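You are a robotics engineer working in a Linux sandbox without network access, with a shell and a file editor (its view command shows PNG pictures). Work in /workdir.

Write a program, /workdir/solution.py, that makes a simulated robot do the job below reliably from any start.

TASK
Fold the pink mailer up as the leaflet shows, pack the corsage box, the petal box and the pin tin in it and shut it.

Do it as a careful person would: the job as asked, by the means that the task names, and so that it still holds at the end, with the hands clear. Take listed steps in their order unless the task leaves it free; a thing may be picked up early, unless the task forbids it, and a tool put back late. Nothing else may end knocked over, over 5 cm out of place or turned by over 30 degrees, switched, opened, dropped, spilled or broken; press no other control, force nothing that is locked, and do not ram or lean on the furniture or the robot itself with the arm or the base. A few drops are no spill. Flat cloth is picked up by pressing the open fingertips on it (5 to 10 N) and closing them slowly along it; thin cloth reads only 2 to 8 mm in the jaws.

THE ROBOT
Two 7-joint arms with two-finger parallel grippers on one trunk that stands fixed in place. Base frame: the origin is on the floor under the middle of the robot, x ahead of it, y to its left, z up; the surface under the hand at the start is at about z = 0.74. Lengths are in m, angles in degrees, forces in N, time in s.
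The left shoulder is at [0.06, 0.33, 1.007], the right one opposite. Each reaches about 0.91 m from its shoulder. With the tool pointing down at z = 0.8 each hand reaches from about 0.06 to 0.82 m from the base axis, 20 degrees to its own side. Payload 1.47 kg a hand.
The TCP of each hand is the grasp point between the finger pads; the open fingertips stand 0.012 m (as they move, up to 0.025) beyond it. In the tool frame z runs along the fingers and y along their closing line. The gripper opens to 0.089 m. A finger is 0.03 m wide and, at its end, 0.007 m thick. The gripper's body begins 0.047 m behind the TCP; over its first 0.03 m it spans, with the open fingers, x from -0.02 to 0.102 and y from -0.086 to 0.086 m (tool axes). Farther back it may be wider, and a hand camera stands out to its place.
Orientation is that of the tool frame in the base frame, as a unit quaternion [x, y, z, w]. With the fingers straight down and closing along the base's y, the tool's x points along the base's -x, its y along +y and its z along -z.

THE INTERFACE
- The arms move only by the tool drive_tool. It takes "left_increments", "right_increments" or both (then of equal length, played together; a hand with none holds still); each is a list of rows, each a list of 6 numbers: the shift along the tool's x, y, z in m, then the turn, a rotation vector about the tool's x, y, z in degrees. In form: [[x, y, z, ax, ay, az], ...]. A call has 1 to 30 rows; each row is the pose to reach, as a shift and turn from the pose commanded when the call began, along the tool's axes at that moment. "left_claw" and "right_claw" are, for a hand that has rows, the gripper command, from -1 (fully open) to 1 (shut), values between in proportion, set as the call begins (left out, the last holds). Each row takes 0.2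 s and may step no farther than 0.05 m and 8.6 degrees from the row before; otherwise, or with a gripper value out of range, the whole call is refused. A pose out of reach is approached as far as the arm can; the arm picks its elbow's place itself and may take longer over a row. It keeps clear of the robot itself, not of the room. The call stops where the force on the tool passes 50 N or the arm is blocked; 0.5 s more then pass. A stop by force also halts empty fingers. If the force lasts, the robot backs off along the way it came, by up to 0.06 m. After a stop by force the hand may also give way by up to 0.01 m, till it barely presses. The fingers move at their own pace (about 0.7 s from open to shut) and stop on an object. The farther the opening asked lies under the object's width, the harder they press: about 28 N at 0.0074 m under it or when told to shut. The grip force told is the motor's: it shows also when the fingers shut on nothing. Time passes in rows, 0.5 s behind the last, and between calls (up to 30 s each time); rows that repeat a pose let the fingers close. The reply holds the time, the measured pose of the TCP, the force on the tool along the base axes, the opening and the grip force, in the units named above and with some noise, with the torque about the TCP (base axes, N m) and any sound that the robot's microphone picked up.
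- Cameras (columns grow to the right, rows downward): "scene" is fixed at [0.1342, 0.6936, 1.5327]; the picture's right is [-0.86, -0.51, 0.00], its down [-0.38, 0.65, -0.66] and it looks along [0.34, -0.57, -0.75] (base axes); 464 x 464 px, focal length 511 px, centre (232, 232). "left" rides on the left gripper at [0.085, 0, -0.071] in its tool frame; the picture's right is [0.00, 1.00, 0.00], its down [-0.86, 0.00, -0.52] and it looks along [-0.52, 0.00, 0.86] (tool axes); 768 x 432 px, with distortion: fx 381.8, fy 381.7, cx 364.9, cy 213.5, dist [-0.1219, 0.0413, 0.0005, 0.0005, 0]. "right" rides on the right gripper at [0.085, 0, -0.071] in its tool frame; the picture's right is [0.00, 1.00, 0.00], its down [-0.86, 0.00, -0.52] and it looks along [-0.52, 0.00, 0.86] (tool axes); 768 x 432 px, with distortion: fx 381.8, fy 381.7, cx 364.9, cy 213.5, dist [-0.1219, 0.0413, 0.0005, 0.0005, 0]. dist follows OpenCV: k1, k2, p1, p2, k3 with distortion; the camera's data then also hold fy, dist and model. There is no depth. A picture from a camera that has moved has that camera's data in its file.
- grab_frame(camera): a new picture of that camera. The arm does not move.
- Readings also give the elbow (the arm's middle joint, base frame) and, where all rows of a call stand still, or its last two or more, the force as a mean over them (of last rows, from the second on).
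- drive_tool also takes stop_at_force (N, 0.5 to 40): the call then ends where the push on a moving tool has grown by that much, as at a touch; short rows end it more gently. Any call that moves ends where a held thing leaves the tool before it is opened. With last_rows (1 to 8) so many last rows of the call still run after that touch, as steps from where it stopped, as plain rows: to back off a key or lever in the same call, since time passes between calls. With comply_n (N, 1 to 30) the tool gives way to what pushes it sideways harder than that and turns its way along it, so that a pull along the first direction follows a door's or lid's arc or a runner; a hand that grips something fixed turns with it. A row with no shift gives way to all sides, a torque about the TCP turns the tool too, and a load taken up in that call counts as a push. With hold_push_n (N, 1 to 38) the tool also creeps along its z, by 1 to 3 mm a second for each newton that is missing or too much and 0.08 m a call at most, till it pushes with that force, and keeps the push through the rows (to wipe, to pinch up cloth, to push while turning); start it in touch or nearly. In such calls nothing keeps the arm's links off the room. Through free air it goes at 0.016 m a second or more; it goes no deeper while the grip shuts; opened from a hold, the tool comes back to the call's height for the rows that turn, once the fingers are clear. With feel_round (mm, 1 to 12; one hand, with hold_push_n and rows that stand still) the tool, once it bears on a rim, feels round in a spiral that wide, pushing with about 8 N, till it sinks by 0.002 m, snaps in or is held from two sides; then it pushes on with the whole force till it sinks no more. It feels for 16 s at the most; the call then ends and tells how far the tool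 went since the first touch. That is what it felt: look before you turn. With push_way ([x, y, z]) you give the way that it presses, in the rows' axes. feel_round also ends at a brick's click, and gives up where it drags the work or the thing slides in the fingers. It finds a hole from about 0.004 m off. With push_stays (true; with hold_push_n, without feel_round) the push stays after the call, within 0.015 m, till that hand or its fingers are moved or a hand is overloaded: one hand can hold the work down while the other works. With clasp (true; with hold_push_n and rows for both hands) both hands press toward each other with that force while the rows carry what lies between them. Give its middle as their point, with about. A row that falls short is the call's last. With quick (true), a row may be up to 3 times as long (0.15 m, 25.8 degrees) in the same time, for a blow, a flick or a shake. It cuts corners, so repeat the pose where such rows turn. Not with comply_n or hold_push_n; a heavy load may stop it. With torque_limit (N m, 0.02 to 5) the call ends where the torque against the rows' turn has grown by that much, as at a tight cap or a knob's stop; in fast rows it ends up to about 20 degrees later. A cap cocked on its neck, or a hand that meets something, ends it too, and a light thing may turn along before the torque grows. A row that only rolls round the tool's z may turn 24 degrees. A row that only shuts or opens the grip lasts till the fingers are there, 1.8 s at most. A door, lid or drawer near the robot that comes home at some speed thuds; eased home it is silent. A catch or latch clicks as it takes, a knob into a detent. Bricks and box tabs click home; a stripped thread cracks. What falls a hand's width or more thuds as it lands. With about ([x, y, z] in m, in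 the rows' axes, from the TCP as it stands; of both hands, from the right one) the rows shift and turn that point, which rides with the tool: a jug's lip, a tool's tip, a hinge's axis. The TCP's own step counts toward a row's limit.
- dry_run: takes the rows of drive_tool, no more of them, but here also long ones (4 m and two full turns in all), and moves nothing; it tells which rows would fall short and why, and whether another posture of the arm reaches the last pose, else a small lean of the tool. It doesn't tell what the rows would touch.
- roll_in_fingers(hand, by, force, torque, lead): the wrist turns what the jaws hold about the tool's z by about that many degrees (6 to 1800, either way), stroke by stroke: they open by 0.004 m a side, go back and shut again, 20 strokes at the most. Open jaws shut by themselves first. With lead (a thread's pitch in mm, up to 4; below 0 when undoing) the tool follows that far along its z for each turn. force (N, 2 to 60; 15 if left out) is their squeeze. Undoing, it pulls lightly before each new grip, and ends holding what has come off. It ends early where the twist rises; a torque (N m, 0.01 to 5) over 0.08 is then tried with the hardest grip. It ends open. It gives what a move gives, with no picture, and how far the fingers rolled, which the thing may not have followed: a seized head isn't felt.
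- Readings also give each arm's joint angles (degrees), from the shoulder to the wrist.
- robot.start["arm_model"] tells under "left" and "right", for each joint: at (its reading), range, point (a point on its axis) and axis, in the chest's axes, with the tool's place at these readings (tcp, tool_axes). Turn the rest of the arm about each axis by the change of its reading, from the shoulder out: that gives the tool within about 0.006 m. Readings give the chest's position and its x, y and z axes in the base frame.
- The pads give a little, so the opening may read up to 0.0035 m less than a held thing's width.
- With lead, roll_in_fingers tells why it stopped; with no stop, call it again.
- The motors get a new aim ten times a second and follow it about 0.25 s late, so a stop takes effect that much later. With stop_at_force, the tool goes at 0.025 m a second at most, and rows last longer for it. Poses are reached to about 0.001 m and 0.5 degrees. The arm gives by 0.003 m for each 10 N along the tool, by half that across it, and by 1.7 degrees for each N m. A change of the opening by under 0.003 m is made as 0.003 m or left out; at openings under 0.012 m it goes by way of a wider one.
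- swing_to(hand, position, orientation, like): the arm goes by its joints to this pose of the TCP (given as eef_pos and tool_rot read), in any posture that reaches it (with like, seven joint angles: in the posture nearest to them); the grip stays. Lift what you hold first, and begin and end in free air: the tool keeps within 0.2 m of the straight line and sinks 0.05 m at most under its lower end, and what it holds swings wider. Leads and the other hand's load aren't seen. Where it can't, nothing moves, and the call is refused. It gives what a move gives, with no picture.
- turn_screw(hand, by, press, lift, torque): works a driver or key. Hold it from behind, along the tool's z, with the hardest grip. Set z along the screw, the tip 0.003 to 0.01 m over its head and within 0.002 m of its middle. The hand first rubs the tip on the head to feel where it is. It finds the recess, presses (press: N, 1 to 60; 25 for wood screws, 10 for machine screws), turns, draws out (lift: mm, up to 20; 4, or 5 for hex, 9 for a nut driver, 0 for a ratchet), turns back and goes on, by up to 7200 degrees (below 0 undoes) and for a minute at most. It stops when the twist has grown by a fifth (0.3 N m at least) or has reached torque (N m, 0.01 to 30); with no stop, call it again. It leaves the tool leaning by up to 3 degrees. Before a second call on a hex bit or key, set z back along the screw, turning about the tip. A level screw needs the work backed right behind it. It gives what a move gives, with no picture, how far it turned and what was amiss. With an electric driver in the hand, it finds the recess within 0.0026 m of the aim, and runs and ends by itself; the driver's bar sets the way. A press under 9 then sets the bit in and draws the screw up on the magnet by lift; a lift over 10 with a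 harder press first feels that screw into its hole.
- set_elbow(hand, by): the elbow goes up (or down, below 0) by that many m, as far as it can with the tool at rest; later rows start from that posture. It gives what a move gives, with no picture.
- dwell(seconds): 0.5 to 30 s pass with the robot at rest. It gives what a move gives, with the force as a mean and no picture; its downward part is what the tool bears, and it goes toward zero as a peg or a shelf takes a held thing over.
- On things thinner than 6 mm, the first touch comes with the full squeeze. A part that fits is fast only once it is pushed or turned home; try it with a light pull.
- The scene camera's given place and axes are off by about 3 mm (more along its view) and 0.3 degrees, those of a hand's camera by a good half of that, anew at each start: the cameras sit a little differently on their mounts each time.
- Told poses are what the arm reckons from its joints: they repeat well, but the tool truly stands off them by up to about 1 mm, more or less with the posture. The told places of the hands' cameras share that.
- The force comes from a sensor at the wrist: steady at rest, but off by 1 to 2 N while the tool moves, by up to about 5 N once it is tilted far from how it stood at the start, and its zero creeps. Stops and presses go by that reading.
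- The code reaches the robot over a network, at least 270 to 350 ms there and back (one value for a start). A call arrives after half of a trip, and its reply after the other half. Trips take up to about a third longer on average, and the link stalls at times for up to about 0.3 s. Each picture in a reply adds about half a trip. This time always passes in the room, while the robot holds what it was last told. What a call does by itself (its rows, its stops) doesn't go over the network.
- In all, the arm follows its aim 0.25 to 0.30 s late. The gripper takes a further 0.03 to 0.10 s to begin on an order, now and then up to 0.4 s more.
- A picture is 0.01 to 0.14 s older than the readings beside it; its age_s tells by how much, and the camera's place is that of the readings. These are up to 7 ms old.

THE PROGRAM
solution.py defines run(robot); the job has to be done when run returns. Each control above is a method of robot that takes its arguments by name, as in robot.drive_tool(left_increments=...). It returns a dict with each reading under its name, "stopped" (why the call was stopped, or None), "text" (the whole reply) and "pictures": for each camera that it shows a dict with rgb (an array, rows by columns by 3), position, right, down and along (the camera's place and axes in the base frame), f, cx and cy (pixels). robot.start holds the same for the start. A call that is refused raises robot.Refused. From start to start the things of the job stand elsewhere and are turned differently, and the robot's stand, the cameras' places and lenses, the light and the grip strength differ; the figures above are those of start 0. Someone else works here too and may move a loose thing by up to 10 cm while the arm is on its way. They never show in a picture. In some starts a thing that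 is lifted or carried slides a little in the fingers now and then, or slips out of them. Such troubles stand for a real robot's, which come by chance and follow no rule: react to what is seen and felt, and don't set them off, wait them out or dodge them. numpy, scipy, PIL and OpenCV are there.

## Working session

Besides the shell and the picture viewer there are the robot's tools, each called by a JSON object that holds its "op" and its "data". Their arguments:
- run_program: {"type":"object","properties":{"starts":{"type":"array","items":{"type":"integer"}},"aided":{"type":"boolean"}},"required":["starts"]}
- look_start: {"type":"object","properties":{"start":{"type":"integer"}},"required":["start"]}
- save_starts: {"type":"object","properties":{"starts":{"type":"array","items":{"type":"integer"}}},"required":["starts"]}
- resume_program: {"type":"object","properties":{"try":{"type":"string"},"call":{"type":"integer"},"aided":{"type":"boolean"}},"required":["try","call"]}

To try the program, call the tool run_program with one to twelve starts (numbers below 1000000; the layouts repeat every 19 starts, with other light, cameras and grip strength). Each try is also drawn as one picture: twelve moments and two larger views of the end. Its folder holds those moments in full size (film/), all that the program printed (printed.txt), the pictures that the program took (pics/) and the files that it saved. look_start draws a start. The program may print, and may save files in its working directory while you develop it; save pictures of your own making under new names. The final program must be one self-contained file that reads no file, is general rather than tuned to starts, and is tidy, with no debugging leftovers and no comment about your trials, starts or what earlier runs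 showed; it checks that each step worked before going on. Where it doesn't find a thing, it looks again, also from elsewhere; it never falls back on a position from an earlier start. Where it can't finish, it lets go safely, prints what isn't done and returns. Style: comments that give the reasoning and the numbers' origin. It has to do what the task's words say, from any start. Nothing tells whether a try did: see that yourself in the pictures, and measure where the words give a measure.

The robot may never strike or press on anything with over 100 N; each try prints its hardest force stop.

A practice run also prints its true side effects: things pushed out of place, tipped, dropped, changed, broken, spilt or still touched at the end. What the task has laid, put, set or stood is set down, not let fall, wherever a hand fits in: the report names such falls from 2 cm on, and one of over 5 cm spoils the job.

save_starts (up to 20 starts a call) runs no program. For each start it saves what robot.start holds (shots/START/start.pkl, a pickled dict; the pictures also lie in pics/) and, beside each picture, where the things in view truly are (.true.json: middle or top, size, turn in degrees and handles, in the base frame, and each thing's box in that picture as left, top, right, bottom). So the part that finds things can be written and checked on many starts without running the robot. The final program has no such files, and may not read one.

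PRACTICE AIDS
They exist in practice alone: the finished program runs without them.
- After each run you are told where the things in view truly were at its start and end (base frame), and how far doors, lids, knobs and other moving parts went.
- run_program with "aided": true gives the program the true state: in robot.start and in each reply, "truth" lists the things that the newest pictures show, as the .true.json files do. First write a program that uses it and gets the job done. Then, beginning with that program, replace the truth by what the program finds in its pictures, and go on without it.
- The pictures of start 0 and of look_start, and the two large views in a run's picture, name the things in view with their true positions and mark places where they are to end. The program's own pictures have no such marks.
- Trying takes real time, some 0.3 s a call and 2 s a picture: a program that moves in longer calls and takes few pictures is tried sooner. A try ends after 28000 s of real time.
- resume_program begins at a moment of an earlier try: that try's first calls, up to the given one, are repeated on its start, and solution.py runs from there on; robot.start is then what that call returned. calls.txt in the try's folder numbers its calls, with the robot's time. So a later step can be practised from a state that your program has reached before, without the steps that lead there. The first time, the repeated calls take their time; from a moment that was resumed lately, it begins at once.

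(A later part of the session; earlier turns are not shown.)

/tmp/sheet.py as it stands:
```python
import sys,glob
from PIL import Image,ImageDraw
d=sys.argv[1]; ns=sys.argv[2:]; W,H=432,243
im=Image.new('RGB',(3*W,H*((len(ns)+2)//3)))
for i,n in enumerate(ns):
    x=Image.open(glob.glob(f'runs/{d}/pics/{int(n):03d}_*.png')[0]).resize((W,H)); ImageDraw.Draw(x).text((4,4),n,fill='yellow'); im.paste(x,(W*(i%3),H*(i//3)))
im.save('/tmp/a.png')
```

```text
truly, at the end (base frame, m): pink mailer left wall top middle [0.444, 0.306, 0.805], turned to 89.5 degrees (shut 90.0, open 0.0); pink mailer left outer wall middle [0.444, 0.31, 0.773], turned to 89.6 degrees (shut 90.0, open 0.0); pink mailer left inner wall middle [0.444, 0.303, 0.774], turned to 89.9 degrees (shut 90.0, open 0.0); pink mailer right wall top middle [0.447, 0.106, 0.804], turned to 92.6 degrees (shut 90.0, open 0.0); pink mailer lid middle [0.446, 0.206, 0.802], turned to 91.5 degrees (shut 90.0, open 0.0); pink mailer right outer wall middle [0.447, 0.103, 0.773], turned to 89.6 degrees (shut 90.0, open 0.0); pink mailer tuck flap middle [0.387, 0.206, 0.772], turned to 88.1 degrees (shut 90.0, open 0.0); pink mailer front wall middle [0.384, 0.205, 0.773], turned to 89.7 degrees (shut 90.0, open 0.0); pink mailer back wall middle [0.507, 0.207, 0.773], turned to 90.7 degrees (shut 90.0, open 0.0); pink mailer right inner wall middle [0.447, 0.11, 0.773], turned to 86.7 degrees (shut 90.0, open 0.0); pink mailer right lid wing middle [0.447, 0.119, 0.779], turned to 103.2 degrees (shut 90.0, open 0.0); order board middle [0.495, -0.146, 0.743], turned 106.0 degrees
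truly, parts that move: pink mailer right inner wall turns from 90 (shut) to 0 (open) degrees: 0 at the start, 0 to 109.2 on the way, 86.7 at the end; pink mailer right wall top turns from 90 (shut) to 0 (open) degrees: 0 at the start, 0 to 99 on the way, 92.6 at the end; pink mailer right front ear turns from 90 (shut) to 0 (open) degrees: -0 at the start, -74.3 to 163.7 on the way, 89.5 at the end; pink mailer front wall turns from 90 (shut) to 0 (open) degrees: 0 at the start, 0 to 160.1 on the way, 89.7 at the end; pink mailer back wall turns from 90 (shut) to 0 (open) degrees: -0 at the start, -0.1 to 163.7 on the way, 90.7 at the end; pink mailer right outer wall turns from 90 (shut) to 0 (open) degrees: 0 at the start, -0.7 to 90.4 on the way, 89.6 at the end; pink mailer left outer wall turns from 90 (shut) to 0 (open) degrees: 0 at the start, 0 to 90.4 on the way, 89.6 at the end; pink mailer left front ear turns from 90 (shut) to 0 (open) degrees: -0 at the start, -74.3 to 163 on the way, 89.5 at the end
The mailer is folded, packed and shut.

start 182: the program ran to its end; ended at 738 s after 355 calls; force stops 0; side effects: none; picture: runs/123_start182/film.png
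truly, at the start (base frame, m): pink mailer middle [0.45, 0.105, 0.741], turned -59.0 degrees; corsage box middle [0.333, -0.3, 0.756], turned 88.0 degrees; pink mailer inside top [0.454, 0.107, 0.743], turned -59.0 degrees; petal box middle [0.418, -0.304, 0.755], turned 88.0 degrees; pin tin middle [0.502, -0.307, 0.754], turned 88.0 degrees; order board middle [0.418, -0.304, 0.743], turned 88.0 degrees; pink mailer front wall middle [0.37, 0.058, 0.741], turned to 0.0 degrees (shut 90.0, open 0.0); pink mailer right front ear middle [0.436, -0.051, 0.741], turned to -0.0 degrees (shut 90.0, open 0.0); pink mailer right outer wall middle [0.519, -0.011, 0.741], turned to 0.0 degrees (shut 90.0, open 0.0); pink mailer left front ear middle [0.306, 0.168, 0.741], turned to -0.0 degrees (shut 90.0, open 0.0); pink mailer right wall top middle [0.537, -0.041, 0.741], turned to 0.0 degrees (shut 90.0, open 0.0); pink mailer back wall middle [0.53, 0.153, 0.741], turned to -0.0 degrees (shut 90.0, open 0.0); pink mailer left outer wall middle [0.381, 0.221, 0.741], turned to 0.0 degrees (shut 90.0, open 0.0); pink mailer right inner wall middle [0.554, -0.07, 0.741], turned to 0.0 degrees (shut 90.0, open 0.0); pink mailer right back ear middle [0.594, 0.043, 0.741], turned to 0.0 degrees (shut 90.0, open 0.0); pink mailer left wall top middle [0.363, 0.251, 0.741], turned to 0.0 degrees (shut 90.0, open 0.0)
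truly, at the end (base frame, m): pink mailer middle [0.444, 0.205, 0.741], turned -89.0 degrees; pink mailer left wall top middle [0.443, 0.305, 0.804], turned to 92.9 degrees (shut 90.0, open 0.0); pink mailer left outer wall middle [0.443, 0.309, 0.773], turned to 89.6 degrees (shut 90.0, open 0.0); pink mailer left lid wing middle [0.444, 0.297, 0.779], turned to 89.0 degrees (shut 90.0, open 0.0); pink mailer left inner wall middle [0.443, 0.301, 0.773], turned to 86.5 degrees (shut 90.0, open 0.0); pink mailer right wall top middle [0.446, 0.105, 0.804], turned to 92.1 degrees (shut 90.0, open 0.0); pink mailer lid middle [0.445, 0.205, 0.802], turned to 91.5 degrees (shut 90.0, open 0.0); pink mailer back wall middle [0.505, 0.206, 0.773], turned to 90.7 degrees (shut 90.0, open 0.0); pink mailer right outer wall middle [0.446, 0.101, 0.773], turned to 89.6 degrees (shut 90.0, open 0.0); pink mailer tuck flap middle [0.386, 0.204, 0.772], turned to 88.1 degrees (shut 90.0, open 0.0); pink mailer front wall middle [0.383, 0.204, 0.773], turned to 89.7 degrees (shut 90.0, open 0.0); pink mailer right inner wall middle [0.446, 0.109, 0.773], turned to 87.3 degrees (shut 90.0, open 0.0); pink mailer right lid wing middle [0.446, 0.118, 0.779], turned to 103.2 degrees (shut 90.0, open 0.0); order board middle [0.418, -0.304, 0.743], turned 88.0 degrees
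truly, parts that move: pink mailer front wall turns from 90 (shut) to 0 (open) degrees: 0 at the start, 0 to 160.9 on the way, 89.7 at the end; pink mailer right front ear turns from 90 (shut) to 0 (open) degrees: -0 at the start, -77.1 to 163.9 on the way, 89.5 at the end; pink mailer right outer wall turns from 90 (shut) to 0 (open) degrees: 0 at the start, 0 to 90.4 on the way, 89.6 at the end; pink mailer left front ear turns from 90 (shut) to 0 (open) degrees: -0 at the start, -77.1 to 163.1 on the way, 89.5 at the end; pink mailer right wall top turns from 90 (shut) to 0 (open) degrees: 0 at the start, 0 to 99.3 on the way, 92.1 at the end; pink mailer back wall turns from 90 (shut) to 0 (open) degrees: -0 at the start, -0.2 to 162.9 on the way, 90.7 at the end; pink mailer left outer wall turns from 90 (shut) to 0 (open) degrees: 0 at the start, 0 to 90.4 on the way, 89.6 at the end; pink mailer right inner wall turns from 90 (shut) to 0 (open) degrees: 0 at the start, 0 to 109.5 on the way, 87.3 at the end
folding the left ears: trying again
The mailer is folded, packed and shut.

start 183: the program ran to its end; ended at 741 s after 375 calls; force stops 0; side effects: none; picture: runs/123_start183/film.png
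truly, at the start (base frame, m): pink mailer middle [0.388, 0.128, 0.741], turned -61.0 degrees; corsage box middle [0.395, -0.39, 0.756], turned -170.0 degrees; pink mailer inside top [0.391, 0.13, 0.743], turned -61.0 degrees; petal box middle [0.38, -0.306, 0.755], turned -170.0 degrees; pin tin middle [0.365, -0.222, 0.754], turned -170.0 degrees; pink mailer right outer wall middle [0.453, 0.01, 0.741], turned to 0.0 degrees (shut 90.0, open 0.0); pink mailer right wall top middle [0.47, -0.021, 0.741], turned to 0.0 degrees (shut 90.0, open 0.0); pink mailer right back ear middle [0.53, 0.061, 0.741], turned to 0.0 degrees (shut 90.0, open 0.0); pink mailer right inner wall middle [0.487, -0.051, 0.741], turned to 0.0 degrees (shut 90.0, open 0.0); pink mailer right front ear middle [0.37, -0.028, 0.741], turned to -0.0 degrees (shut 90.0, open 0.0); pink mailer back wall middle [0.469, 0.173, 0.741], turned to -0.0 degrees (shut 90.0, open 0.0); pink mailer front wall middle [0.307, 0.083, 0.741], turned to 0.0 degrees (shut 90.0, open 0.0); pink mailer right lid wing middle [0.606, 0.117, 0.741], turned to 0.0 degrees (shut 90.0, open 0.0); order board middle [0.38, -0.306, 0.743], turned -170.0 degrees; pink mailer lid middle [0.549, 0.218, 0.741], turned to -0.0 degrees (shut 90.0, open 0.0); pink mailer left outer wall middle [0.322, 0.246, 0.741], turned to 0.0 degrees (shut 90.0, open 0.0)
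truly, at the end (base frame, m): pink mailer middle [0.45, 0.207, 0.741], turned -89.0 degrees; pink mailer left wall top middle [0.449, 0.307, 0.804], turned to 92.7 degrees (shut 90.0, open 0.0); pink mailer left outer wall middle [0.449, 0.31, 0.773], turned to 89.6 degrees (shut 90.0, open 0.0); pink mailer left lid wing middle [0.45, 0.299, 0.779], turned to 89.0 degrees (shut 90.0, open 0.0); pink mailer left inner wall middle [0.449, 0.303, 0.773], turned to 86.6 degrees (shut 90.0, open 0.0); pink mailer right wall top middle [0.451, 0.107, 0.805], turned to 90.3 degrees (shut 90.0, open 0.0); pink mailer lid middle [0.451, 0.207, 0.802], turned to 91.5 degrees (shut 90.0, open 0.0); pink mailer back wall middle [0.511, 0.208, 0.773], turned to 90.7 degrees (shut 90.0, open 0.0); pink mailer tuck flap middle [0.391, 0.206, 0.772], turned to 88.1 degrees (shut 90.0, open 0.0); pink mailer front wall middle [0.388, 0.206, 0.773], turned to 89.7 degrees (shut 90.0, open 0.0); pink mailer right outer wall middle [0.451, 0.103, 0.773], turned to 89.6 degrees (shut 90.0, open 0.0); pink mailer right inner wall middle [0.451, 0.111, 0.773], turned to 89.1 degrees (shut 90.0, open 0.0); pink mailer right lid wing middle [0.452, 0.12, 0.779], turned to 103.2 degrees (shut 90.0, open 0.0); order board middle [0.38, -0.306, 0.743], turned -170.0 degrees
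truly, parts that move: pink mailer right outer wall turns from 90 (shut) to 0 (open) degrees: 0 at the start, -0.5 to 90.4 on the way, 89.6 at the end; pink mailer right wall top turns from 90 (shut) to 0 (open) degrees: 0 at the start, 0 to 99 on the way, 90.3 at the end; pink mailer right back ear turns from 90 (shut) to 0 (open) degrees: 0 at the start, -41 to 154.7 on the way, 89.6 at the end; pink mailer right inner wall turns from 90 (shut) to 0 (open) degrees: 0 at the start, 0 to 109.1 on the way, 89.1 at the end; pink mailer right front ear turns from 90 (shut) to 0 (open) degrees: -0 at the start, -77.2 to 164.8 on the way, 89.5 at the end; pink mailer back wall turns from 90 (shut) to 0 (open) degrees: -0 at the start, -0.1 to 163.4 on the way, 90.7 at the end; pink mailer front wall turns from 90 (shut) to 0 (open) degrees: 0 at the start, 0 to 160.9 on the way, 89.7 at the end; pink mailer right lid wing turns from 90 (shut) to 0 (open) degrees: 0 at the start, 0 to 172 on the way, 103.2 at the end
packing the pin tin: the fingers did not close on the pin tin; looking again
packing the pin tin: trying again
The mailer is folded, packed and shut.

start 184: the program ran to its end; ended at 715 s after 356 calls; force stops 0; side effects: none; picture: runs/123_start184/film.png
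truly, at the start (base frame, m): pink mailer middle [0.403, 0.238, 0.741], turned -34.0 degrees; corsage box middle [0.507, -0.215, 0.756], turned -137.0 degrees; pink mailer inside top [0.405, 0.241, 0.743], turned -34.0 degrees; petal box middle [0.448, -0.153, 0.755], turned -137.0 degrees; pin tin middle [0.39, -0.091, 0.754], turned -137.0 degrees; order board middle [0.448, -0.153, 0.743], turned -137.0 degrees; pink mailer back wall middle [0.455, 0.315, 0.741], turned to -0.0 degrees (shut 90.0, open 0.0); pink mailer right back ear middle [0.56, 0.242, 0.741], turned to 0.0 degrees (shut 90.0, open 0.0); pink mailer lid middle [0.507, 0.391, 0.741], turned to 0.0 degrees (shut 90.0, open 0.0); pink mailer right outer wall middle [0.515, 0.162, 0.741], turned to 0.0 degrees (shut 90.0, open 0.0); pink mailer left back ear middle [0.349, 0.385, 0.741], turned to 0.0 degrees (shut 90.0, open 0.0); pink mailer front wall middle [0.351, 0.161, 0.741], turned to 0.0 degrees (shut 90.0, open 0.0); pink mailer right lid wing middle [0.603, 0.327, 0.741], turned to 0.0 degrees (shut 90.0, open 0.0); pink mailer left outer wall middle [0.291, 0.314, 0.741], turned to 0.0 degrees (shut 90.0, open 0.0); pink mailer right wall top middle [0.544, 0.143, 0.741], turned to 0.0 degrees (shut 90.0, open 0.0); pink mailer left lid wing middle [0.412, 0.456, 0.741], turned to 0.0 degrees (shut 90.0, open 0.0)
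truly, at the end (base frame, m): pink mailer left wall top middle [0.445, 0.307, 0.804], turned to 91.5 degrees (shut 90.0, open 0.0); pink mailer left outer wall middle [0.445, 0.311, 0.773], turned to 89.6 degrees (shut 90.0, open 0.0); pink mailer left lid wing middle [0.446, 0.299, 0.779], turned to 89.0 degrees (shut 90.0, open 0.0); pink mailer left inner wall middle [0.445, 0.303, 0.773], turned to 87.8 degrees (shut 90.0, open 0.0); pink mailer right wall top middle [0.445, 0.107, 0.804], turned to 91.2 degrees (shut 90.0, open 0.0); pink mailer lid middle [0.446, 0.207, 0.802], turned to 91.5 degrees (shut 90.0, open 0.0); pink mailer back wall middle [0.506, 0.207, 0.773], turned to 90.7 degrees (shut 90.0, open 0.0); pink mailer tuck flap middle [0.387, 0.207, 0.772], turned to 88.1 degrees (shut 90.0, open 0.0); pink mailer front wall middle [0.384, 0.207, 0.773], turned to 89.7 degrees (shut 90.0, open 0.0); pink mailer right outer wall middle [0.445, 0.104, 0.773], turned to 89.6 degrees (shut 90.0, open 0.0); pink mailer right inner wall middle [0.445, 0.111, 0.773], turned to 88.2 degrees (shut 90.0, open 0.0); pink mailer right lid wing middle [0.446, 0.12, 0.779], turned to 103.2 degrees (shut 90.0, open 0.0); order board middle [0.448, -0.153, 0.743], turned -137.0 degrees
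truly, parts that move: pink mailer back wall turns from 90 (shut) to 0 (open) degrees: -0 at the start, -0.1 to 163.8 on the way, 90.7 at the end; pink mailer right back ear turns from 90 (shut) to 0 (open) degrees: 0 at the start, -78.8 to 153.8 on the way, 89.6 at the end; pink mailer lid turns from 90 (shut) to 0 (open) degrees: 0 at the start, -79.2 to 91.5 on the way, 91.5 at the end; pink mailer right outer wall turns from 90 (shut) to 0 (open) degrees: 0 at the start, -0.2 to 90.4 on the way, 89.6 at the end; pink mailer left back ear turns from 90 (shut) to 0 (open) degrees: 0 at the start, -78.8 to 159.5 on the way, 89.6 at the end; pink mailer front wall turns from 90 (shut) to 0 (open) degrees: 0 at the start, 0 to 160.8 on the way, 89.7 at the end; pink mailer right lid wing turns from 90 (shut) to 0 (open) degrees: 0 at the start, 0 to 172 on the way, 103.2 at the end; pink mailer left outer wall turns from 90 (shut) to 0 (open) degrees: 0 at the start, 0 to 90.4 on the way, 89.6 at the end
The mailer is folded, packed and shut.

start 185: the program ran to its end; ended at 716 s after 343 calls; force stops 0; side effects: none; picture: runs/123_start185/film.png
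truly, at the start (base frame, m): pink mailer middle [0.524, 0.227, 0.741], turned -78.0 degrees; corsage box middle [0.531, -0.1, 0.756], turned -46.0 degrees; pink mailer inside top [0.528, 0.228, 0.743], turned -78.0 degrees; petal box middle [0.47, -0.159, 0.755], turned -46.0 degrees; pin tin middle [0.409, -0.218, 0.754], turned -46.0 degrees; order board middle [0.47, -0.159, 0.743], turned -46.0 degrees; pink mailer front wall middle [0.434, 0.208, 0.741], turned to 0.0 degrees (shut 90.0, open 0.0); pink mailer left front ear middle [0.408, 0.332, 0.741], turned to -0.0 degrees (shut 90.0, open 0.0); pink mailer right front ear middle [0.462, 0.083, 0.741], turned to -0.0 degrees (shut 90.0, open 0.0); pink mailer left outer wall middle [0.496, 0.359, 0.741], turned to 0.0 degrees (shut 90.0, open 0.0); pink mailer right inner wall middle [0.568, 0.028, 0.741], turned to 0.0 degrees (shut 90.0, open 0.0); pink mailer left wall top middle [0.488, 0.393, 0.741], turned to 0.0 degrees (shut 90.0, open 0.0); pink mailer right wall top middle [0.56, 0.062, 0.741], turned to 0.0 degrees (shut 90.0, open 0.0); pink mailer right outer wall middle [0.553, 0.096, 0.741], turned to 0.0 degrees (shut 90.0, open 0.0); pink mailer left inner wall middle [0.481, 0.427, 0.741], turned to 0.0 degrees (shut 90.0, open 0.0); pink mailer back wall middle [0.615, 0.247, 0.741], turned to -0.0 degrees (shut 90.0, open 0.0)
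truly, at the end (base frame, m): pink mailer middle [0.445, 0.207, 0.741], turned -89.0 degrees; pink mailer left wall top middle [0.444, 0.308, 0.804], turned to 92.5 degrees (shut 90.0, open 0.0); pink mailer left outer wall middle [0.444, 0.311, 0.773], turned to 89.6 degrees (shut 90.0, open 0.0); pink mailer left lid wing middle [0.444, 0.3, 0.779], turned to 89.0 degrees (shut 90.0, open 0.0); pink mailer left inner wall middle [0.444, 0.304, 0.773], turned to 86.8 degrees (shut 90.0, open 0.0); pink mailer right wall top middle [0.447, 0.107, 0.804], turned to 92.5 degrees (shut 90.0, open 0.0); pink mailer lid middle [0.446, 0.207, 0.802], turned to 91.4 degrees (shut 90.0, open 0.0); pink mailer back wall middle [0.506, 0.208, 0.773], turned to 90.8 degrees (shut 90.0, open 0.0); pink mailer tuck flap middle [0.387, 0.207, 0.772], turned to 88.2 degrees (shut 90.0, open 0.0); pink mailer right outer wall middle [0.447, 0.104, 0.773], turned to 89.6 degrees (shut 90.0, open 0.0); pink mailer front wall middle [0.384, 0.206, 0.773], turned to 89.6 degrees (shut 90.0, open 0.0); pink mailer right inner wall middle [0.447, 0.111, 0.773], turned to 86.9 degrees (shut 90.0, open 0.0); pink mailer right lid wing middle [0.447, 0.121, 0.779], turned to 103.1 degrees (shut 90.0, open 0.0); order board middle [0.47, -0.159, 0.743], turned -46.0 degrees
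truly, parts that move: pink mailer front wall turns from 90 (shut) to 0 (open) degrees: 0 at the start, 0 to 161.2 on the way, 89.6 at the end; pink mailer left front ear turns from 90 (shut) to 0 (open) degrees: -0 at the start, -78.3 to 164.3 on the way, 89.5 at the end; pink mailer right front ear turns from 90 (shut) to 0 (open) degrees: -0 at the start, -78.3 to 165.7 on the way, 89.5 at the end; pink mailer left outer wall turns from 90 (shut) to 0 (open) degrees: 0 at the start, 0 to 90.4 on the way, 89.6 at the end; pink mailer right inner wall turns from 90 (shut) to 0 (open) degrees: 0 at the start, 0 to 109.5 on the way, 86.9 at the end; pink mailer left wall top turns from 90 (shut) to 0 (open) degrees: 0 at the start, 0 to 98.9 on the way, 92.5 at the end; pink mailer right wall top turns from 90 (shut) to 0 (open) degrees: 0 at the start, 0 to 98.8 on the way, 92.5 at the end; pink mailer right outer wall turns from 90 (shut) to 0 (open) degrees: 0 at the start, -0.4 to 90.4 on the way, 89.6 at the end
The mailer is folded, packed and shut.
```

```bash
cd /workdir; cat fin/k_run.py; ls runs/123_start180/pics | head -60; cat runs/123_start180/printed.txt | head -40
```

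```text
# ---------------------------------------------------------------- the job

WALLS_X = 0.48    # where the arms have the most room round the side walls
LID_X = 0.44      # nearer, so that the left arm reaches behind the upright lid
FLAP_IN = 70      # from this angle on, the steering finger can take the flap in
WING_IN = 78      # from this angle on, a wing's rounded edge guides it into the box


def move_box(job, s, *station):
    job.choose_station(*station)
    job.achieve('moving the box', lambda: job.box.gap(job.station) < 0.015, Job.drag, s)


def fold_walls(job):
    """The leaflet's steps 2 to 5."""
    deeper = iter(np.arange(0, 0.1, 0.0025))      # each new try bends a fold a little farther

    def front_up():
        return job.angle('front') > 33

    job.achieve('calibrating the cameras', lambda: job.calibrated, calibrate)
    job.achieve('lifting the front wall', front_up, lift_front)
    job.achieve('creasing the front wall', lambda: job.angle('front') > 81,
                lambda job: crease_front(job, 0.0215 - next(deeper)))
    deeper = iter(np.arange(0, 0.1, 0.004))
    job.achieve('folding the back wall', lambda: job.angle('back') > 80 and 70 < job.lid_angle < 97,
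                lambda job: fold_back(job, 0.073 - next(deeper)))
    for s, turn in ((1, 100), (-1, 0)):           # farther left, the box must turn for the left wrist to get round
        move_box(job, -s, WALLS_X, BLANK, turn)
        job.achieve('folding the %s ears' % HAND[s],
                    lambda: min(job.angle(ear_name(s, end)) for end in (1, -1)) >= EAR_IN, fold_ears, s)
    for s in (-1, 1):
        job.achieve('raising the %s side' % HAND[s], lambda: job.angle(SIDE[s] + ' outer') > 33, raise_side, s)
    for s in (1, -1):
        job.achieve('locking the %s wall' % HAND[s], lambda: job.tabs[s] >= 2, lock_side, s)


def lock_side(job, s):
    if not job.tabs[-s] and job.angle('back') < 86:
        square_back(job, s)
    roll_side(job, s)


def pack_things(job):
    move_box(job, 1, LID_X, BOX_ROOM)
    for name in [*ITEMS, *ITEMS]:         # twice, as setting one down may shift another
        job.achieve('packing the ' + name, lambda: is_packed(job, name), pack, name, tries=8)


def close_box(job):
    """The leaflet's steps 6 and 7."""
    job.choose_station(LID_X, BOX_ROOM)
    job.achieve('folding the wings and the flap',
                lambda: min(job.angle('L wing'), job.angle('R wing')) >= WING_IN and job.angle('flap') >= FLAP_IN,
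                fold_lid_parts)
    job.achieve('shutting the lid', lambda: job.lid_angle > 177, shut_lid)


def run(robot):
    job = Job(robot)
    stages = [('finding the things', survey), ('folding the mailer', fold_walls),
              ('packing', pack_things), ('shutting the mailer', close_box)]
    for i, (_, stage) in enumerate(stages):
        try:
            stage(job)
        except (GiveUp, Hitch) as reason:
            print('Stopped: %s. Not done: %s.' % (reason, ', '.join(name for name, _ in stages[i:])))
            try:
                job.clear()
            except Hitch as hitch:
                print('The hands could not be raised: %s.' % hitch)
            return
    print('The mailer is folded, packed and shut.')
000_left.json
000_left.png
000_right.json
000_right.png
000_scene.json
000_scene.png
004_scene.json
004_scene.png
005_right.json
005_right.png
006_left.json
006_left.png
008_left.json
008_left.png
009_right.json
009_right.png
012_left.json
012_left.png
013_right.json
013_right.png
022_left.json
022_left.png
023_right.json
023_right.png
029_left.json
029_left.png
030_right.json
030_right.png
031_left.json
031_left.png
032_right.json
032_right.png
035_left.json
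035_left.png
036_right.json
036_right.png
039_left.json
039_left.png
040_right.json
040_right.png
060_left.json
060_left.png
061_right.json
061_right.png
065_left.json
065_left.png
066_right.json
066_right.png
076_scene.json
076_scene.png
077_right.json
077_right.png
078_left.json
078_left.png
081_left.json
081_left.png
082_right.json
082_right.png
086_left.json
086_left.png
folding the back wall: the fingers did not find the front wall; looking again
folding the back wall: trying again
folding the back wall: the fingers did not find the front wall; looking again
folding the back wall: trying again
folding the back wall: the fingers did not find the front wall; looking again
folding the back wall: trying again
folding the back wall: the fingers did not find the front wall; looking again
Stopped: folding the back wall did not work. Not done: folding the mailer, packing, shutting the mailer.
```

```bash
cd /workdir; cat fin/f_job.py
```

```text
# ---------------------------------------------------------------- looking, holding, trying again

WORK_Y = 0.2


def watch_pose(M, s, lean=55):
    """Out of the way at the box's side, with the box in the hand's camera, and not too near the shoulder."""
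    P = M.pose((-0.02, 0.24 * s, 0.21), -90 * s, (0, lean * s))
    return P.moved((max(0, 0.41 - P.p[0]), 0, 0))


def hold_pose(M, s):
    """Pinching the front wall from above, leaning out so that the other hand has room."""
    return M.pose((-0.0615, 0.056 * s, 0.052), -90 * s, (0, 35 * s))


class Job(Arms):
    """The arms together with what is known of the scene."""

    def __init__(self, robot):
        super().__init__(robot)
        self.mounts = {camera: np.zeros(6) for camera in robot.start['pictures']}
        self.woods, self.calibrated = {}, False
        self.state = {}       # the mailer: x, y, psi and the angles of the hinges worked so far
        self.things = {}      # where each thing to pack was last seen
        self.loose = set()    # the things that were picked up and have not been set down
        self.edge = None      # the table's front edge
        self.station = None   # where the mailer is to stand for the work in hand
        self.tabs = {1: 0, -1: 0}   # clicks heard from each side wall's two tabs
        self.locked = set()   # the hinges that those tabs hold at 90 degrees
        self.holder = None    # the hand that has the front wall

    @property
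    def box(self):
        return Frame(self.state['x'], self.state['y'], self.state['psi'])

    def angle(self, name):
        return self.state.get(name, 0)

    @property
    def lid_angle(self):
        """Against the table: 90 upright, 180 shut."""
        return self.angle('back') + self.angle('lid')

    def update(self, state):
        """Takes on what is newly known of the mailer. The things in it have moved with it."""
        carried = [(self.things[name], self.box) for name in self.things if self.state and is_inside(self, name)]
        self.state = {**self.state, **state}
        for f, old in carried:
            x, y, _ = self.box.pt(*old.local(V(f['x'], f['y'], TABLE)))
            f.update(x=x, y=y, psi=f['psi'] + self.box.psi - old.psi)

    def view(self, camera, reply=None):
        picture = (reply or self.robot.grab_frame(camera=camera))['pictures'][camera]
        blocks = [part for s in HAND for part in gripper_parts(self.pose(s), self.opening(s))]
        view = View(picture, self.mounts[camera], self.woods.get(camera), blocks)
        self.woods[camera] = view.wood_colour
        return view

    def fit(self, views, expect=None, sweeps=(), least=0.5):
        """Updates the mailer's state if the pictures pin it down to 3 mm and
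        confirm the `least` share of its outline; tells whether they did."""
        guess = {**self.state, **(expect or {})}
        unsure = [*(expect or ()), *(k for changes in sweeps for k in changes[0])]
        spread = {**{k: 4 for k in guess if k not in self.locked}, **dict.fromkeys(unsure, 12),
                  'x': 0.02, 'y': 0.02, 'psi': 6}
        state, errors, share, count = find_mailer(views, guess, spread, sweeps)
        if share < least or count < 50 or max(errors['x'], errors['y']) > 0.003:
            return False
        self.update(state)
        return True

    def look(self, expect=None, sweeps=()):
        """Measures the mailer with both hands' cameras. `expect` gives what the last moves should
        have changed, `sweeps` what else may have come of them."""
        for s in HAND:
            if s != self.holder:
                self.unwind(s)
                self.sync(s)
        if not self.fit([self.view(HAND[s]) for s in HAND], expect, sweeps):
            self.state.update(expect or {})
            raise Hitch('the mailer is not seen as expected')
        return self.box

    def relocate(self):
        """Finds the mailer wherever it is and however its folds stand, from more than one place."""
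        sweeps = sweep(-60, 110, *(k for k in PANELS if k in self.state and k not in self.locked))
        for shift in ((0, 0, 0.03), (0.05, 0.03, 0.07), (-0.03, -0.03, 0.05)):
            views = [self.view(camera) for camera in self.mounts]
            self.update(search_mailer(views, self.state))
            M = Frame(self.state['x'], self.state['y'], 0)
            for s in (-1, 1):
                self.swing_safely(s, watch_pose(M, s).moved(shift))
            if self.fit([self.view(HAND[s]) for s in HAND], sweeps=sweeps):
                return
        raise GiveUp('the mailer can no longer be made out')

    def park(self, s):
        self.travel(s, watch_pose(self.box, s))

    def hold(self, s, press=0.003, grasp=hold_pose):
        """Takes the front wall with this hand, pressing the box lightly onto the table, and parks the other.
        The pinch squares the box to the hand, so the frame returned is exact along x."""
        if self.holder != s:
            self.let_go()
            for _ in range(3):
                M = self.box
                self.play({s: self.line(self.aim[s], [hold_pose(M, s).up(0.13)]),
                           -s: self.line(self.aim[-s], [watch_pose(M, -s)])}, {s: 0.04})
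                if self.look().gap(M) < 0.025:
                    break
            P = grasp(self.box, s)
            self.go(s, P.up(0.05))
            self.go(s, P, step=0.012)
            self.pinch(s, 'front wall')
            self.holder = s
        self.go(s, grasp(self.box, s).up(-press))
        return self.box

    def let_go(self):
        if self.holder:
            s, self.holder = self.holder, None
            P = self.aim[s].up(0.003)
            self.go(s, P)
            self.release(s, 0.03, P.up(0.11))

    def choose_station(self, x, outline, turn=0):
        """Both arms work best with the mailer at y = 0.2. It goes farther left, turning by `turn` degrees a metre,
        where its outline would come within 0.085 m of a thing: the board reaches 0.071 m from those on it."""
        y = WORK_Y
        for name, f in self.things.items():
            if f['y'] < WORK_Y and not is_inside(self, name):
                left = 0.085 ** 2 - (x + outline[:, 0] - f['x']) ** 2
                y = max([y, *(f['y'] - outline[left > 0, 1] + np.sqrt(left[left > 0]))])
        self.station = Frame(x, y, turn * (y - WORK_Y))
        return self.station

    def shift(self, s):
        """Slides the box by its front wall to its station, by the way that is farthest from the things."""
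        if self.station.gap(self.box) > 0.012:
            (x0, y0, _), (x, y, _), psi = self.hold(s, press=0).o, self.station.o, self.station.psi
            corner = Frame(x0, y, psi) if y > y0 else Frame(x, y0, psi)
            self.go(s, hold_pose(corner, s), hold_pose(self.station, s), step=0.012, turn=3)
            self.update({'x': x, 'y': y, 'psi': psi})

    def drag(self, s):
        self.shift(s)
        self.let_go()

    def clear(self):
        """Lets go of everything and raises both hands out of the work. A lifted blank is set down first."""
        holder, self.holder = self.holder, None
        for s in sorted(HAND, key=lambda s: (s == holder, -self.aim[s].tcp[2])):
            self.sync(s)
            if s == holder and self.aim[s].tcp[2] > TABLE + 0.07:
                self.go(s, self.aim[s].up(TABLE + 0.05 - self.aim[s].tcp[2]), step=0.015)
            self.grip(s, min(0.085, self.opening(s) + 0.012))
            if self.aim[s].tcp[2] > TABLE + 0.28:
                continue
            # Along the fingers if that is free, else straight up, else away from the other arm.
            for out in (self.aim[s].back(0.05), self.aim[s].up(0.05), self.aim[s].moved((0.03, 0.04 * s, 0.03))):
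                try:
                    self.go(s, *(drawn_in(s, out.up(z)) for z in (0, max(0.02, TABLE + 0.24 - out.tcp[2]))), step=0.015)
                    break
                except Hitch:
                    continue

    def achieve(self, what, done, action, *arguments, tries=4):
        """Repeats an action until `done` says so. After a hitch the hands are cleared and the mailer is found anew."""
        lost = False
        for left in range(tries, -1, -1):
            try:
                if lost:
                    self.clear()
                    self.relocate()
                lost = False
                if done():
                    return
                if 0 < left < tries:
                    print('%s: trying again' % what)
                if left:
                    action(self, *arguments)
            except Hitch as hitch:
                print('%s: %s; looking again' % (what, hitch))
                lost = True
        raise GiveUp(what + ' did not work')
```

```bash
cd /workdir; cat fin/g_flat.py
```

```text
# ---------------------------------------------------------------- the flat blank

def note_things(job, views):
    """Notes the things in view. They lie on the table and come from the right, so none is beyond the box."""
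    def likely(f):
        p = V(f['x'], f['y'], TABLE)
        astray = (job.state and job.box.local(p)[1] > 0.1) or (job.edge and job.edge.local(p)[0] < 0)
        return f['whole'] and f['match'] > 0.78 and not astray

    for name, item in ITEMS.items():
        found = [f for f in (find_item(v, item, job.state) for v in views) if f and likely(f)]
        if found:
            job.things[name] = max(found, key=lambda f: f['match'] + 0.1 * f['near'])


def over_blank(job, shift=(0, 0, 0)):
    """Both cameras above the blank, as far as the arms reach, looking back over its front half at the table's edge."""
    def above(s):
        p = V(min(job.box.o[0] + 0.07, 0.6), job.box.o[1] + 0.12 * s, TABLE + 0.22) + shift
        return [Pose(p - V(*cs(heading_from(s, p)), 0) * max(0, beyond_reach(s, p) + 0.03), 0)]

    job.both(above(1), above(-1), openings={1: 0, -1: 0})


def get_ready(job):
    """Sets both arms' postures. A swing is refused while the other arm is in its way:
    the hand then goes there along rows, and the swing is asked for again once both are apart."""
    ready = {1: Pose((0.45, 0.32, TABLE + 0.27), 0), -1: Pose((0.42, -0.24, TABLE + 0.27), 0)}
    for s in (1, -1, 1, -1):
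        if s in ready:
            try:
                job.swing(s, ready[s])
                del ready[s]
            except Hitch:
                job.go(s, ready[s])


def survey(job):
    """Finds the things, the blank and the table's edge."""
    views = [job.view(camera, job.robot.start) for camera in job.mounts]
    get_ready(job)
    note_things(job, views)
    for x, y in ((0.6, -0.2), (0.45, -0.3), (0.6, -0.05)):
        if len(job.things) == len(ITEMS):
            break
        job.go(-1, Pose((x, y, TABLE + 0.3), 0))
        note_things(job, [job.view('right'), job.view('scene')])
    if len(job.things) < len(ITEMS):
        raise GiveUp('not found: ' + ', '.join(set(ITEMS) - set(job.things)))

    for shift in ((0, 0, 0), (-0.04, 0.03, 0.06), (0.03, -0.03, 0.1)):
        job.state = search_mailer([job.view(camera) for camera in job.mounts], {})
        with suppress(Hitch):         # hands that fall short still give a view
            over_blank(job, shift)
        views = [job.view(HAND[s]) for s in HAND]
        job.edge = table_edge(views, WORK_Y)
        if job.fit(views) and job.edge:
            return
    raise GiveUp("the blank or the table's edge was not found")


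def slide_blank(job, goal):
    """Slides and turns the blank with a shut hand pressed on each side flap. Card grips the table about
    as well as the fingertips do, so it follows only 0.75 of their shift and half of their turn."""
    for _ in range(7):
        over_blank(job)
        M = job.look()
        if np.linalg.norm(M.o - goal.o) < 0.008 and abs(M.psi - goal.psi) < 3:
            return M
        shift, turn = goal.o - M.o, goal.psi - M.psi
        spots = {s: M.vec(*0.137 * cs(90 * s + np.clip(turn, -28, 28)), 0) for s in HAND}
        if abs(turn) > 15:                              # turned first, where the left arm has room
            shift[0] = max(shift[0], 0.39 - M.o[0])
        if beyond_reach(-1, M.o + spots[-1]) > 0:       # the left hand draws it nearer by the front wall
            turn, spots = 0, {1: M.vec(-0.093, 0, 0)}
            job.go(-1, job.aim[-1].moved((-0.05, -0.2, 0)))
        part = 1 / max(1, abs(turn) / 27, np.linalg.norm(shift) / 0.13)     # at most what keeps the fingers on the flaps
        shift, turn = shift * part, turn * part

        def finger(s, k, z):
            """At part k of the stroke; it starts back by half of what it will slip."""
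            p = M.pt(0, 0, z) + (k - 0.125) / 0.75 * shift + spin((0, 0, 1), (k - 0.25) / 0.5 * turn) @ spots[s]
            return Pose(p, 0, (lean[s], 0), TIP).up(0.015 * cs(lean[s])[1])

        # Pushing away from the shoulder, the folded left arm would dig in, so its finger trails like a brush.
        lean = {1: 0, -1: 0}
        lean[1] = 12 * (finger(1, 1, 0).p[0] > finger(1, 0, 0).p[0] + 0.01)

        job.play({s: job.line(job.aim[s], [finger(s, 0, z) for z in (0.08, 0.012, 0.008, 0.005, CARD)]) for s in spots})
        n = math.ceil(max(np.linalg.norm(finger(s, 1, 0).p - finger(s, 0, 0).p) for s in spots) / 0.006)
        job.play({s: [finger(s, k, CARD) for k in np.clip(np.arange(-3, n + 2) / n, 0, 1)] for s in spots}, hold_push_n=10)
        for s in spots:
            job.sync(s)
        job.play({s: [job.aim[s].up(z) for z in (0.01, 0.04, 0.07)] for s in spots})
        job.state.update(x=M.o[0] + shift[0], y=M.o[1] + shift[1], psi=M.psi + turn)
    raise Hitch('the blank does not follow the fingers')


def at_edge(job, gap):
    """The blank's frame when its front edge lies this far behind the table's."""
    y = job.choose_station(job.edge.o[0] + 0.125 + gap, BLANK).o[1]
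    return Frame(*job.edge.pt(0.125 + gap, y - WORK_Y, 0)[:2], job.edge.psi)


def calibrate(job):
    """The cameras sit up to 3 mm off their told places. Seen from opposite sides and
    two heights, the blank shows by how much."""
    M = slide_blank(job, at_edge(job, 0.008))
    views = [job.view(HAND[s]) for s in HAND]
    for x, y, z, az, lean in ((0.06, 0.21, 0.14, -90, 10), (0.07, 0.14, 0.17, -165, 0)):
        job.both(*([M.pose((x, y * s, z), az * s, (0, lean * s))] for s in HAND))
        views += [job.view(HAND[s]) for s in HAND]
    mounts = [job.mounts[HAND[s]] for s in HAND]
    before = [m.copy() for m in mounts]
    state, _, share, _ = fit_edges(views, job.state, {'x': 0.01, 'y': 0.01, 'psi': 3}, mounts)
    edge = table_edge(views[:4], WORK_Y)
    if share < 0.7 or not edge:
        for m, old in zip(mounts, before):
            m[:] = old
        raise Hitch('the pictures of the blank disagree')
    job.state, job.edge, job.calibrated = state, edge, True


def on_front_wall(angle, height, y):
    """A point on the front wall's outer face, this far from its hinge, at this fold angle."""
    c, s = cs(angle)
    return V(-0.0615 - height * c - CARD / 2 * s, y, CARD / 2 + height * s - CARD / 2 * c)


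def crease_station(job):
    """Wholly on the table, and just so far out that a hand fits between the front wall and the
    robot: from x = 0.39 on, and more where the blank has to lie before the left shoulder."""
    x = 0.39 + 0.45 * (job.choose_station(0.39, BLANK).o[1] - WORK_Y)
    return job.choose_station(max(x, job.edge.o[0] + 0.138), BLANK)


def lift_front(job):
    """No finger gets under flat card on a table. So the left hand slides the front wall 13 mm over the
    table's edge, onto a waiting finger of the right, which scoops it up, pinches it and bends it upright."""
    M = job.box
    if M.gap(at_edge(job, 0.008)) > 0.014:
        M = slide_blank(job, at_edge(job, 0.008))
    F = Frame(*job.edge.pt(0.125 - 0.013, job.edge.local(M.o)[1], 0)[:2], job.edge.psi)
    w = 0.03
    y = np.clip(0.14 - F.o[1], -0.085, -0.06)     # the wrist has to fit between the trunk and the left shoulder

    def pinching(angle):
        return F.pose((-0.0615, y, 0.0535), 90, (0, -15)).turned(F.vec(0, 1, 0), angle - 90, F.pt(-0.0615, 0, CARD / 2))

    def scooping(angle, tilt, depth):
        return pinching(tilt).put(F.pt(*on_front_wall(angle, 0.063, y)), (0, -w / 2, tip_z(w) - depth))

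    def pressing(z):
        return Pose(M.pt(0, -0.03, z), -45, (15, 10), TIP)

    # Only with its elbow at the highest does the right arm clear the trunk and keep its wrist bent for the fold.
    wait = scooping(0, 52, 0.008)
    job.swing(-1, wait.moved((0.1, 0, 0.15)), inward={-1: 0})
    job.both([pressing(0.16).moved((0, 0.12, 0))], [wait.up(0.08)], openings={1: 0, -1: w})
    job.both([pressing(0.06), pressing(0.008)], [wait.up(0.02)])
    job.go(-1, wait, step=0.004, touch=4)
    # The arm gives 0.5 mm a newton: 8 N slide the blank, and 20 N then hold it against the 5 N of the scoop.
    slid = pressing(-0.001).moved(F.vec(-F.local(M.o)[0] / 0.6 - 0.008, 0, 0))
    job.go(1, pressing(-0.001), slid, slid.up(-0.006), step=0.003)
    job.go(-1, *(scooping(*k) for k in ((8, 46, 0.009), (16, 40, 0.012), (28, 40, 0.022), (40, 40, 0.035))),
           step=0.004, turn=3)
    job.play({-1: job.line(job.aim[-1], [pinching(40)], 0.004) + [pinching(40)] * 3}, {-1: 0})
    job.pinch(-1, 'front wall', most=0.0075)      # the wall may still lie aslant between the pads
    job.state.update(x=F.o[0], front=45)
    job.go(1, slid.up(0.02), watch_pose(F, 1))
    job.go(-1, *(pinching(a).up(0.008 * min(1, (a - 40) / 50)) for a in [*range(45, 106, 5), 90]))

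    x, y, _ = crease_station(job).o
    P, left = job.aim[-1].up(0.008), max(0, y - F.o[1])
    job.go(-1, P, P.moved((0, left, 0)), P.moved((x - F.o[0] - 0.02, left, 0)), step=0.015)
    job.release(-1, 0.04, job.aim[-1].up(0.1))
    job.state.update(x=x, y=F.o[1] + left)
    job.swing(-1, watch_pose(job.box, -1))
    job.look({'front': 50}, sweep(0, 90, 'front'))


def crease_front(job, deepest):
    """A fold keeps 0.69 of what it is bent beyond 30 degrees, so the wall must go to 160 to stay upright.
    The left hand pins the floor while a shut right finger bends the wall down to the height given."""
    if job.box.o[0] < crease_station(job).o[0] - 0.02:
        slide_blank(job, job.station)
    M = job.box
    y = np.clip(WORK_Y - M.o[1], -0.04, 0)      # keeps the right wrist off the left shoulder

    def pinning(z):
        return M.pose((0.04, y, z), -90, (20, 20), TIP)

    def bending(angle):
        p = on_front_wall(angle, 0.05, y - 0.02) + V(0, 0, 0.004 * np.clip((angle - 100) / 40, 0, 1))
        return M.pose(p, 90, (-np.clip(170 - angle, 20, 35), -10), (0, 0.006, tip_z(0)))

    first = bending(max(20, job.angle('front') - 20))
    above = M.pose((-0.12, y - 0.06, 0.17), 90, (-20, -10))
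    job.swing(-1, above)
    job.both([pinning(0.1), pinning(0.012)], [first.moved(M.vec(-0.02, 0, z)) for z in (0.05, 0.01)] + [first],
             openings={1: 0, -1: 0})
    job.go(1, pinning(0.004), step=0.003)
    # From about 130 degrees on, the ears lever the floor up; so the pin keeps its force, not its place.
    job.play({1: [job.aim[1]] * 6}, hold_push_n=16, push_stays=True)
    job.go(-1, *(bending(a) for a in np.r_[max(20, job.angle('front') - 20):130:5, 130:161:3]))
    for angle in range(166, 192, 3):       # the arm gives, so the measured height decides
        job.go(-1, bending(angle))
        if job.pose(-1).about(job.aim[-1].at).p[2] < TABLE + deepest or job.push(-1) > 32:
            break
    job.go(-1, *(bending(a) for a in range(angle - 10, 69, -10)), bending(70).up(0.06))
    job.sync(1)
    job.both([pinning(0.012), pinning(0.1), watch_pose(M, 1)], [above])
    job.swing(-1, watch_pose(M, -1))
    # The ears meet the side flaps on the way down and stay bent back.
    job.look({'front': 87, 'L front ear': -36, 'R front ear': -36}, sweep(40, 110, 'front'))
```

```bash
cd /workdir; cat runs/123_start180/calls.txt | sed -n 1,100p | cut -c1-110; python /tmp/sheet.py 123_start180 39 40 60 61 65 66 76 77 78
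```

```text
1 4.0 s swing_to
2 7.5 s swing_to
3 7.9 s grab_frame
4 8.4 s grab_frame
5 8.9 s grab_frame
6 12.1 s drive_tool
7 12.5 s grab_frame
8 13.1 s grab_frame
9 14.5 s drive_tool
10 14.9 s grab_frame
11 15.4 s grab_frame
12 18.4 s drive_tool
13 25.3 s drive_tool
14 28.4 s drive_tool
15 29.9 s drive_tool
16 32.5 s drive_tool
17 32.9 s grab_frame
18 33.4 s grab_frame
19 37.2 s drive_tool
20 40.7 s drive_tool
21 42.1 s drive_tool
22 43.9 s drive_tool
23 44.3 s grab_frame
24 44.8 s grab_frame
25 45.5 s grab_frame
26 46.0 s grab_frame
27 49.5 s drive_tool
28 49.8 s grab_frame
29 50.5 s grab_frame
30 53.5 s drive_tool
31 53.9 s grab_frame
32 54.5 s grab_frame
33 59.0 s swing_to
34 63.0 s drive_tool
35 65.1 s drive_tool
36 67.2 s drive_tool
37 73.1 s drive_tool
38 76.8 s drive_tool
39 79.0 s drive_tool
40 80.1 s drive_tool
41 83.8 s drive_tool
42 87.7 s drive_tool
43 89.1 s drive_tool
44 91.9 s drive_tool
45 95.0 s swing_to
46 95.4 s grab_frame
47 95.9 s grab_frame
48 98.7 s drive_tool
49 100.1 s swing_to
50 100.5 s grab_frame
51 101.0 s grab_frame
52 102.8 s drive_tool
53 104.9 s drive_tool
54 106.4 s drive_tool
55 108.4 s drive_tool
56 110.5 s drive_tool
57 111.8 s drive_tool
58 115.6 s drive_tool
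59 116.0 s grab_frame
60 116.5 s grab_frame
61 117.1 s grab_frame
62 119.6 s swing_to
63 121.1 s swing_to
64 121.5 s grab_frame
65 122.0 s grab_frame
66 126.0 s drive_tool
67 127.4 s swing_to
68 127.8 s grab_frame
69 128.3 s grab_frame
70 130.3 s drive_tool
71 132.2 s drive_tool
72 133.6 s drive_tool
73 134.9 s drive_tool
74 136.9 s drive_tool
75 138.2 s drive_tool
76 141.9 s drive_tool
77 142.2 s grab_frame
78 142.7 s grab_frame
79 143.3 s grab_frame
80 145.8 s swing_to
81 147.1 s swing_to
82 147.5 s grab_frame
83 148.0 s grab_frame
84 151.2 s drive_tool
85 152.6 s swing_to
86 152.9 s grab_frame
87 153.4 s grab_frame
88 155.4 s drive_tool
89 157.3 s drive_tool
90 158.7 s drive_tool
91 160.0 s drive_tool
92 162.0 s drive_tool
93 163.4 s drive_tool
94 167.0 s drive_tool
95 167.4 s grab_frame
96 167.9 s grab_frame
97 168.4 s grab_frame
98 170.8 s swing_to
99 172.1 s swing_to
100 172.4 s grab_frame
```

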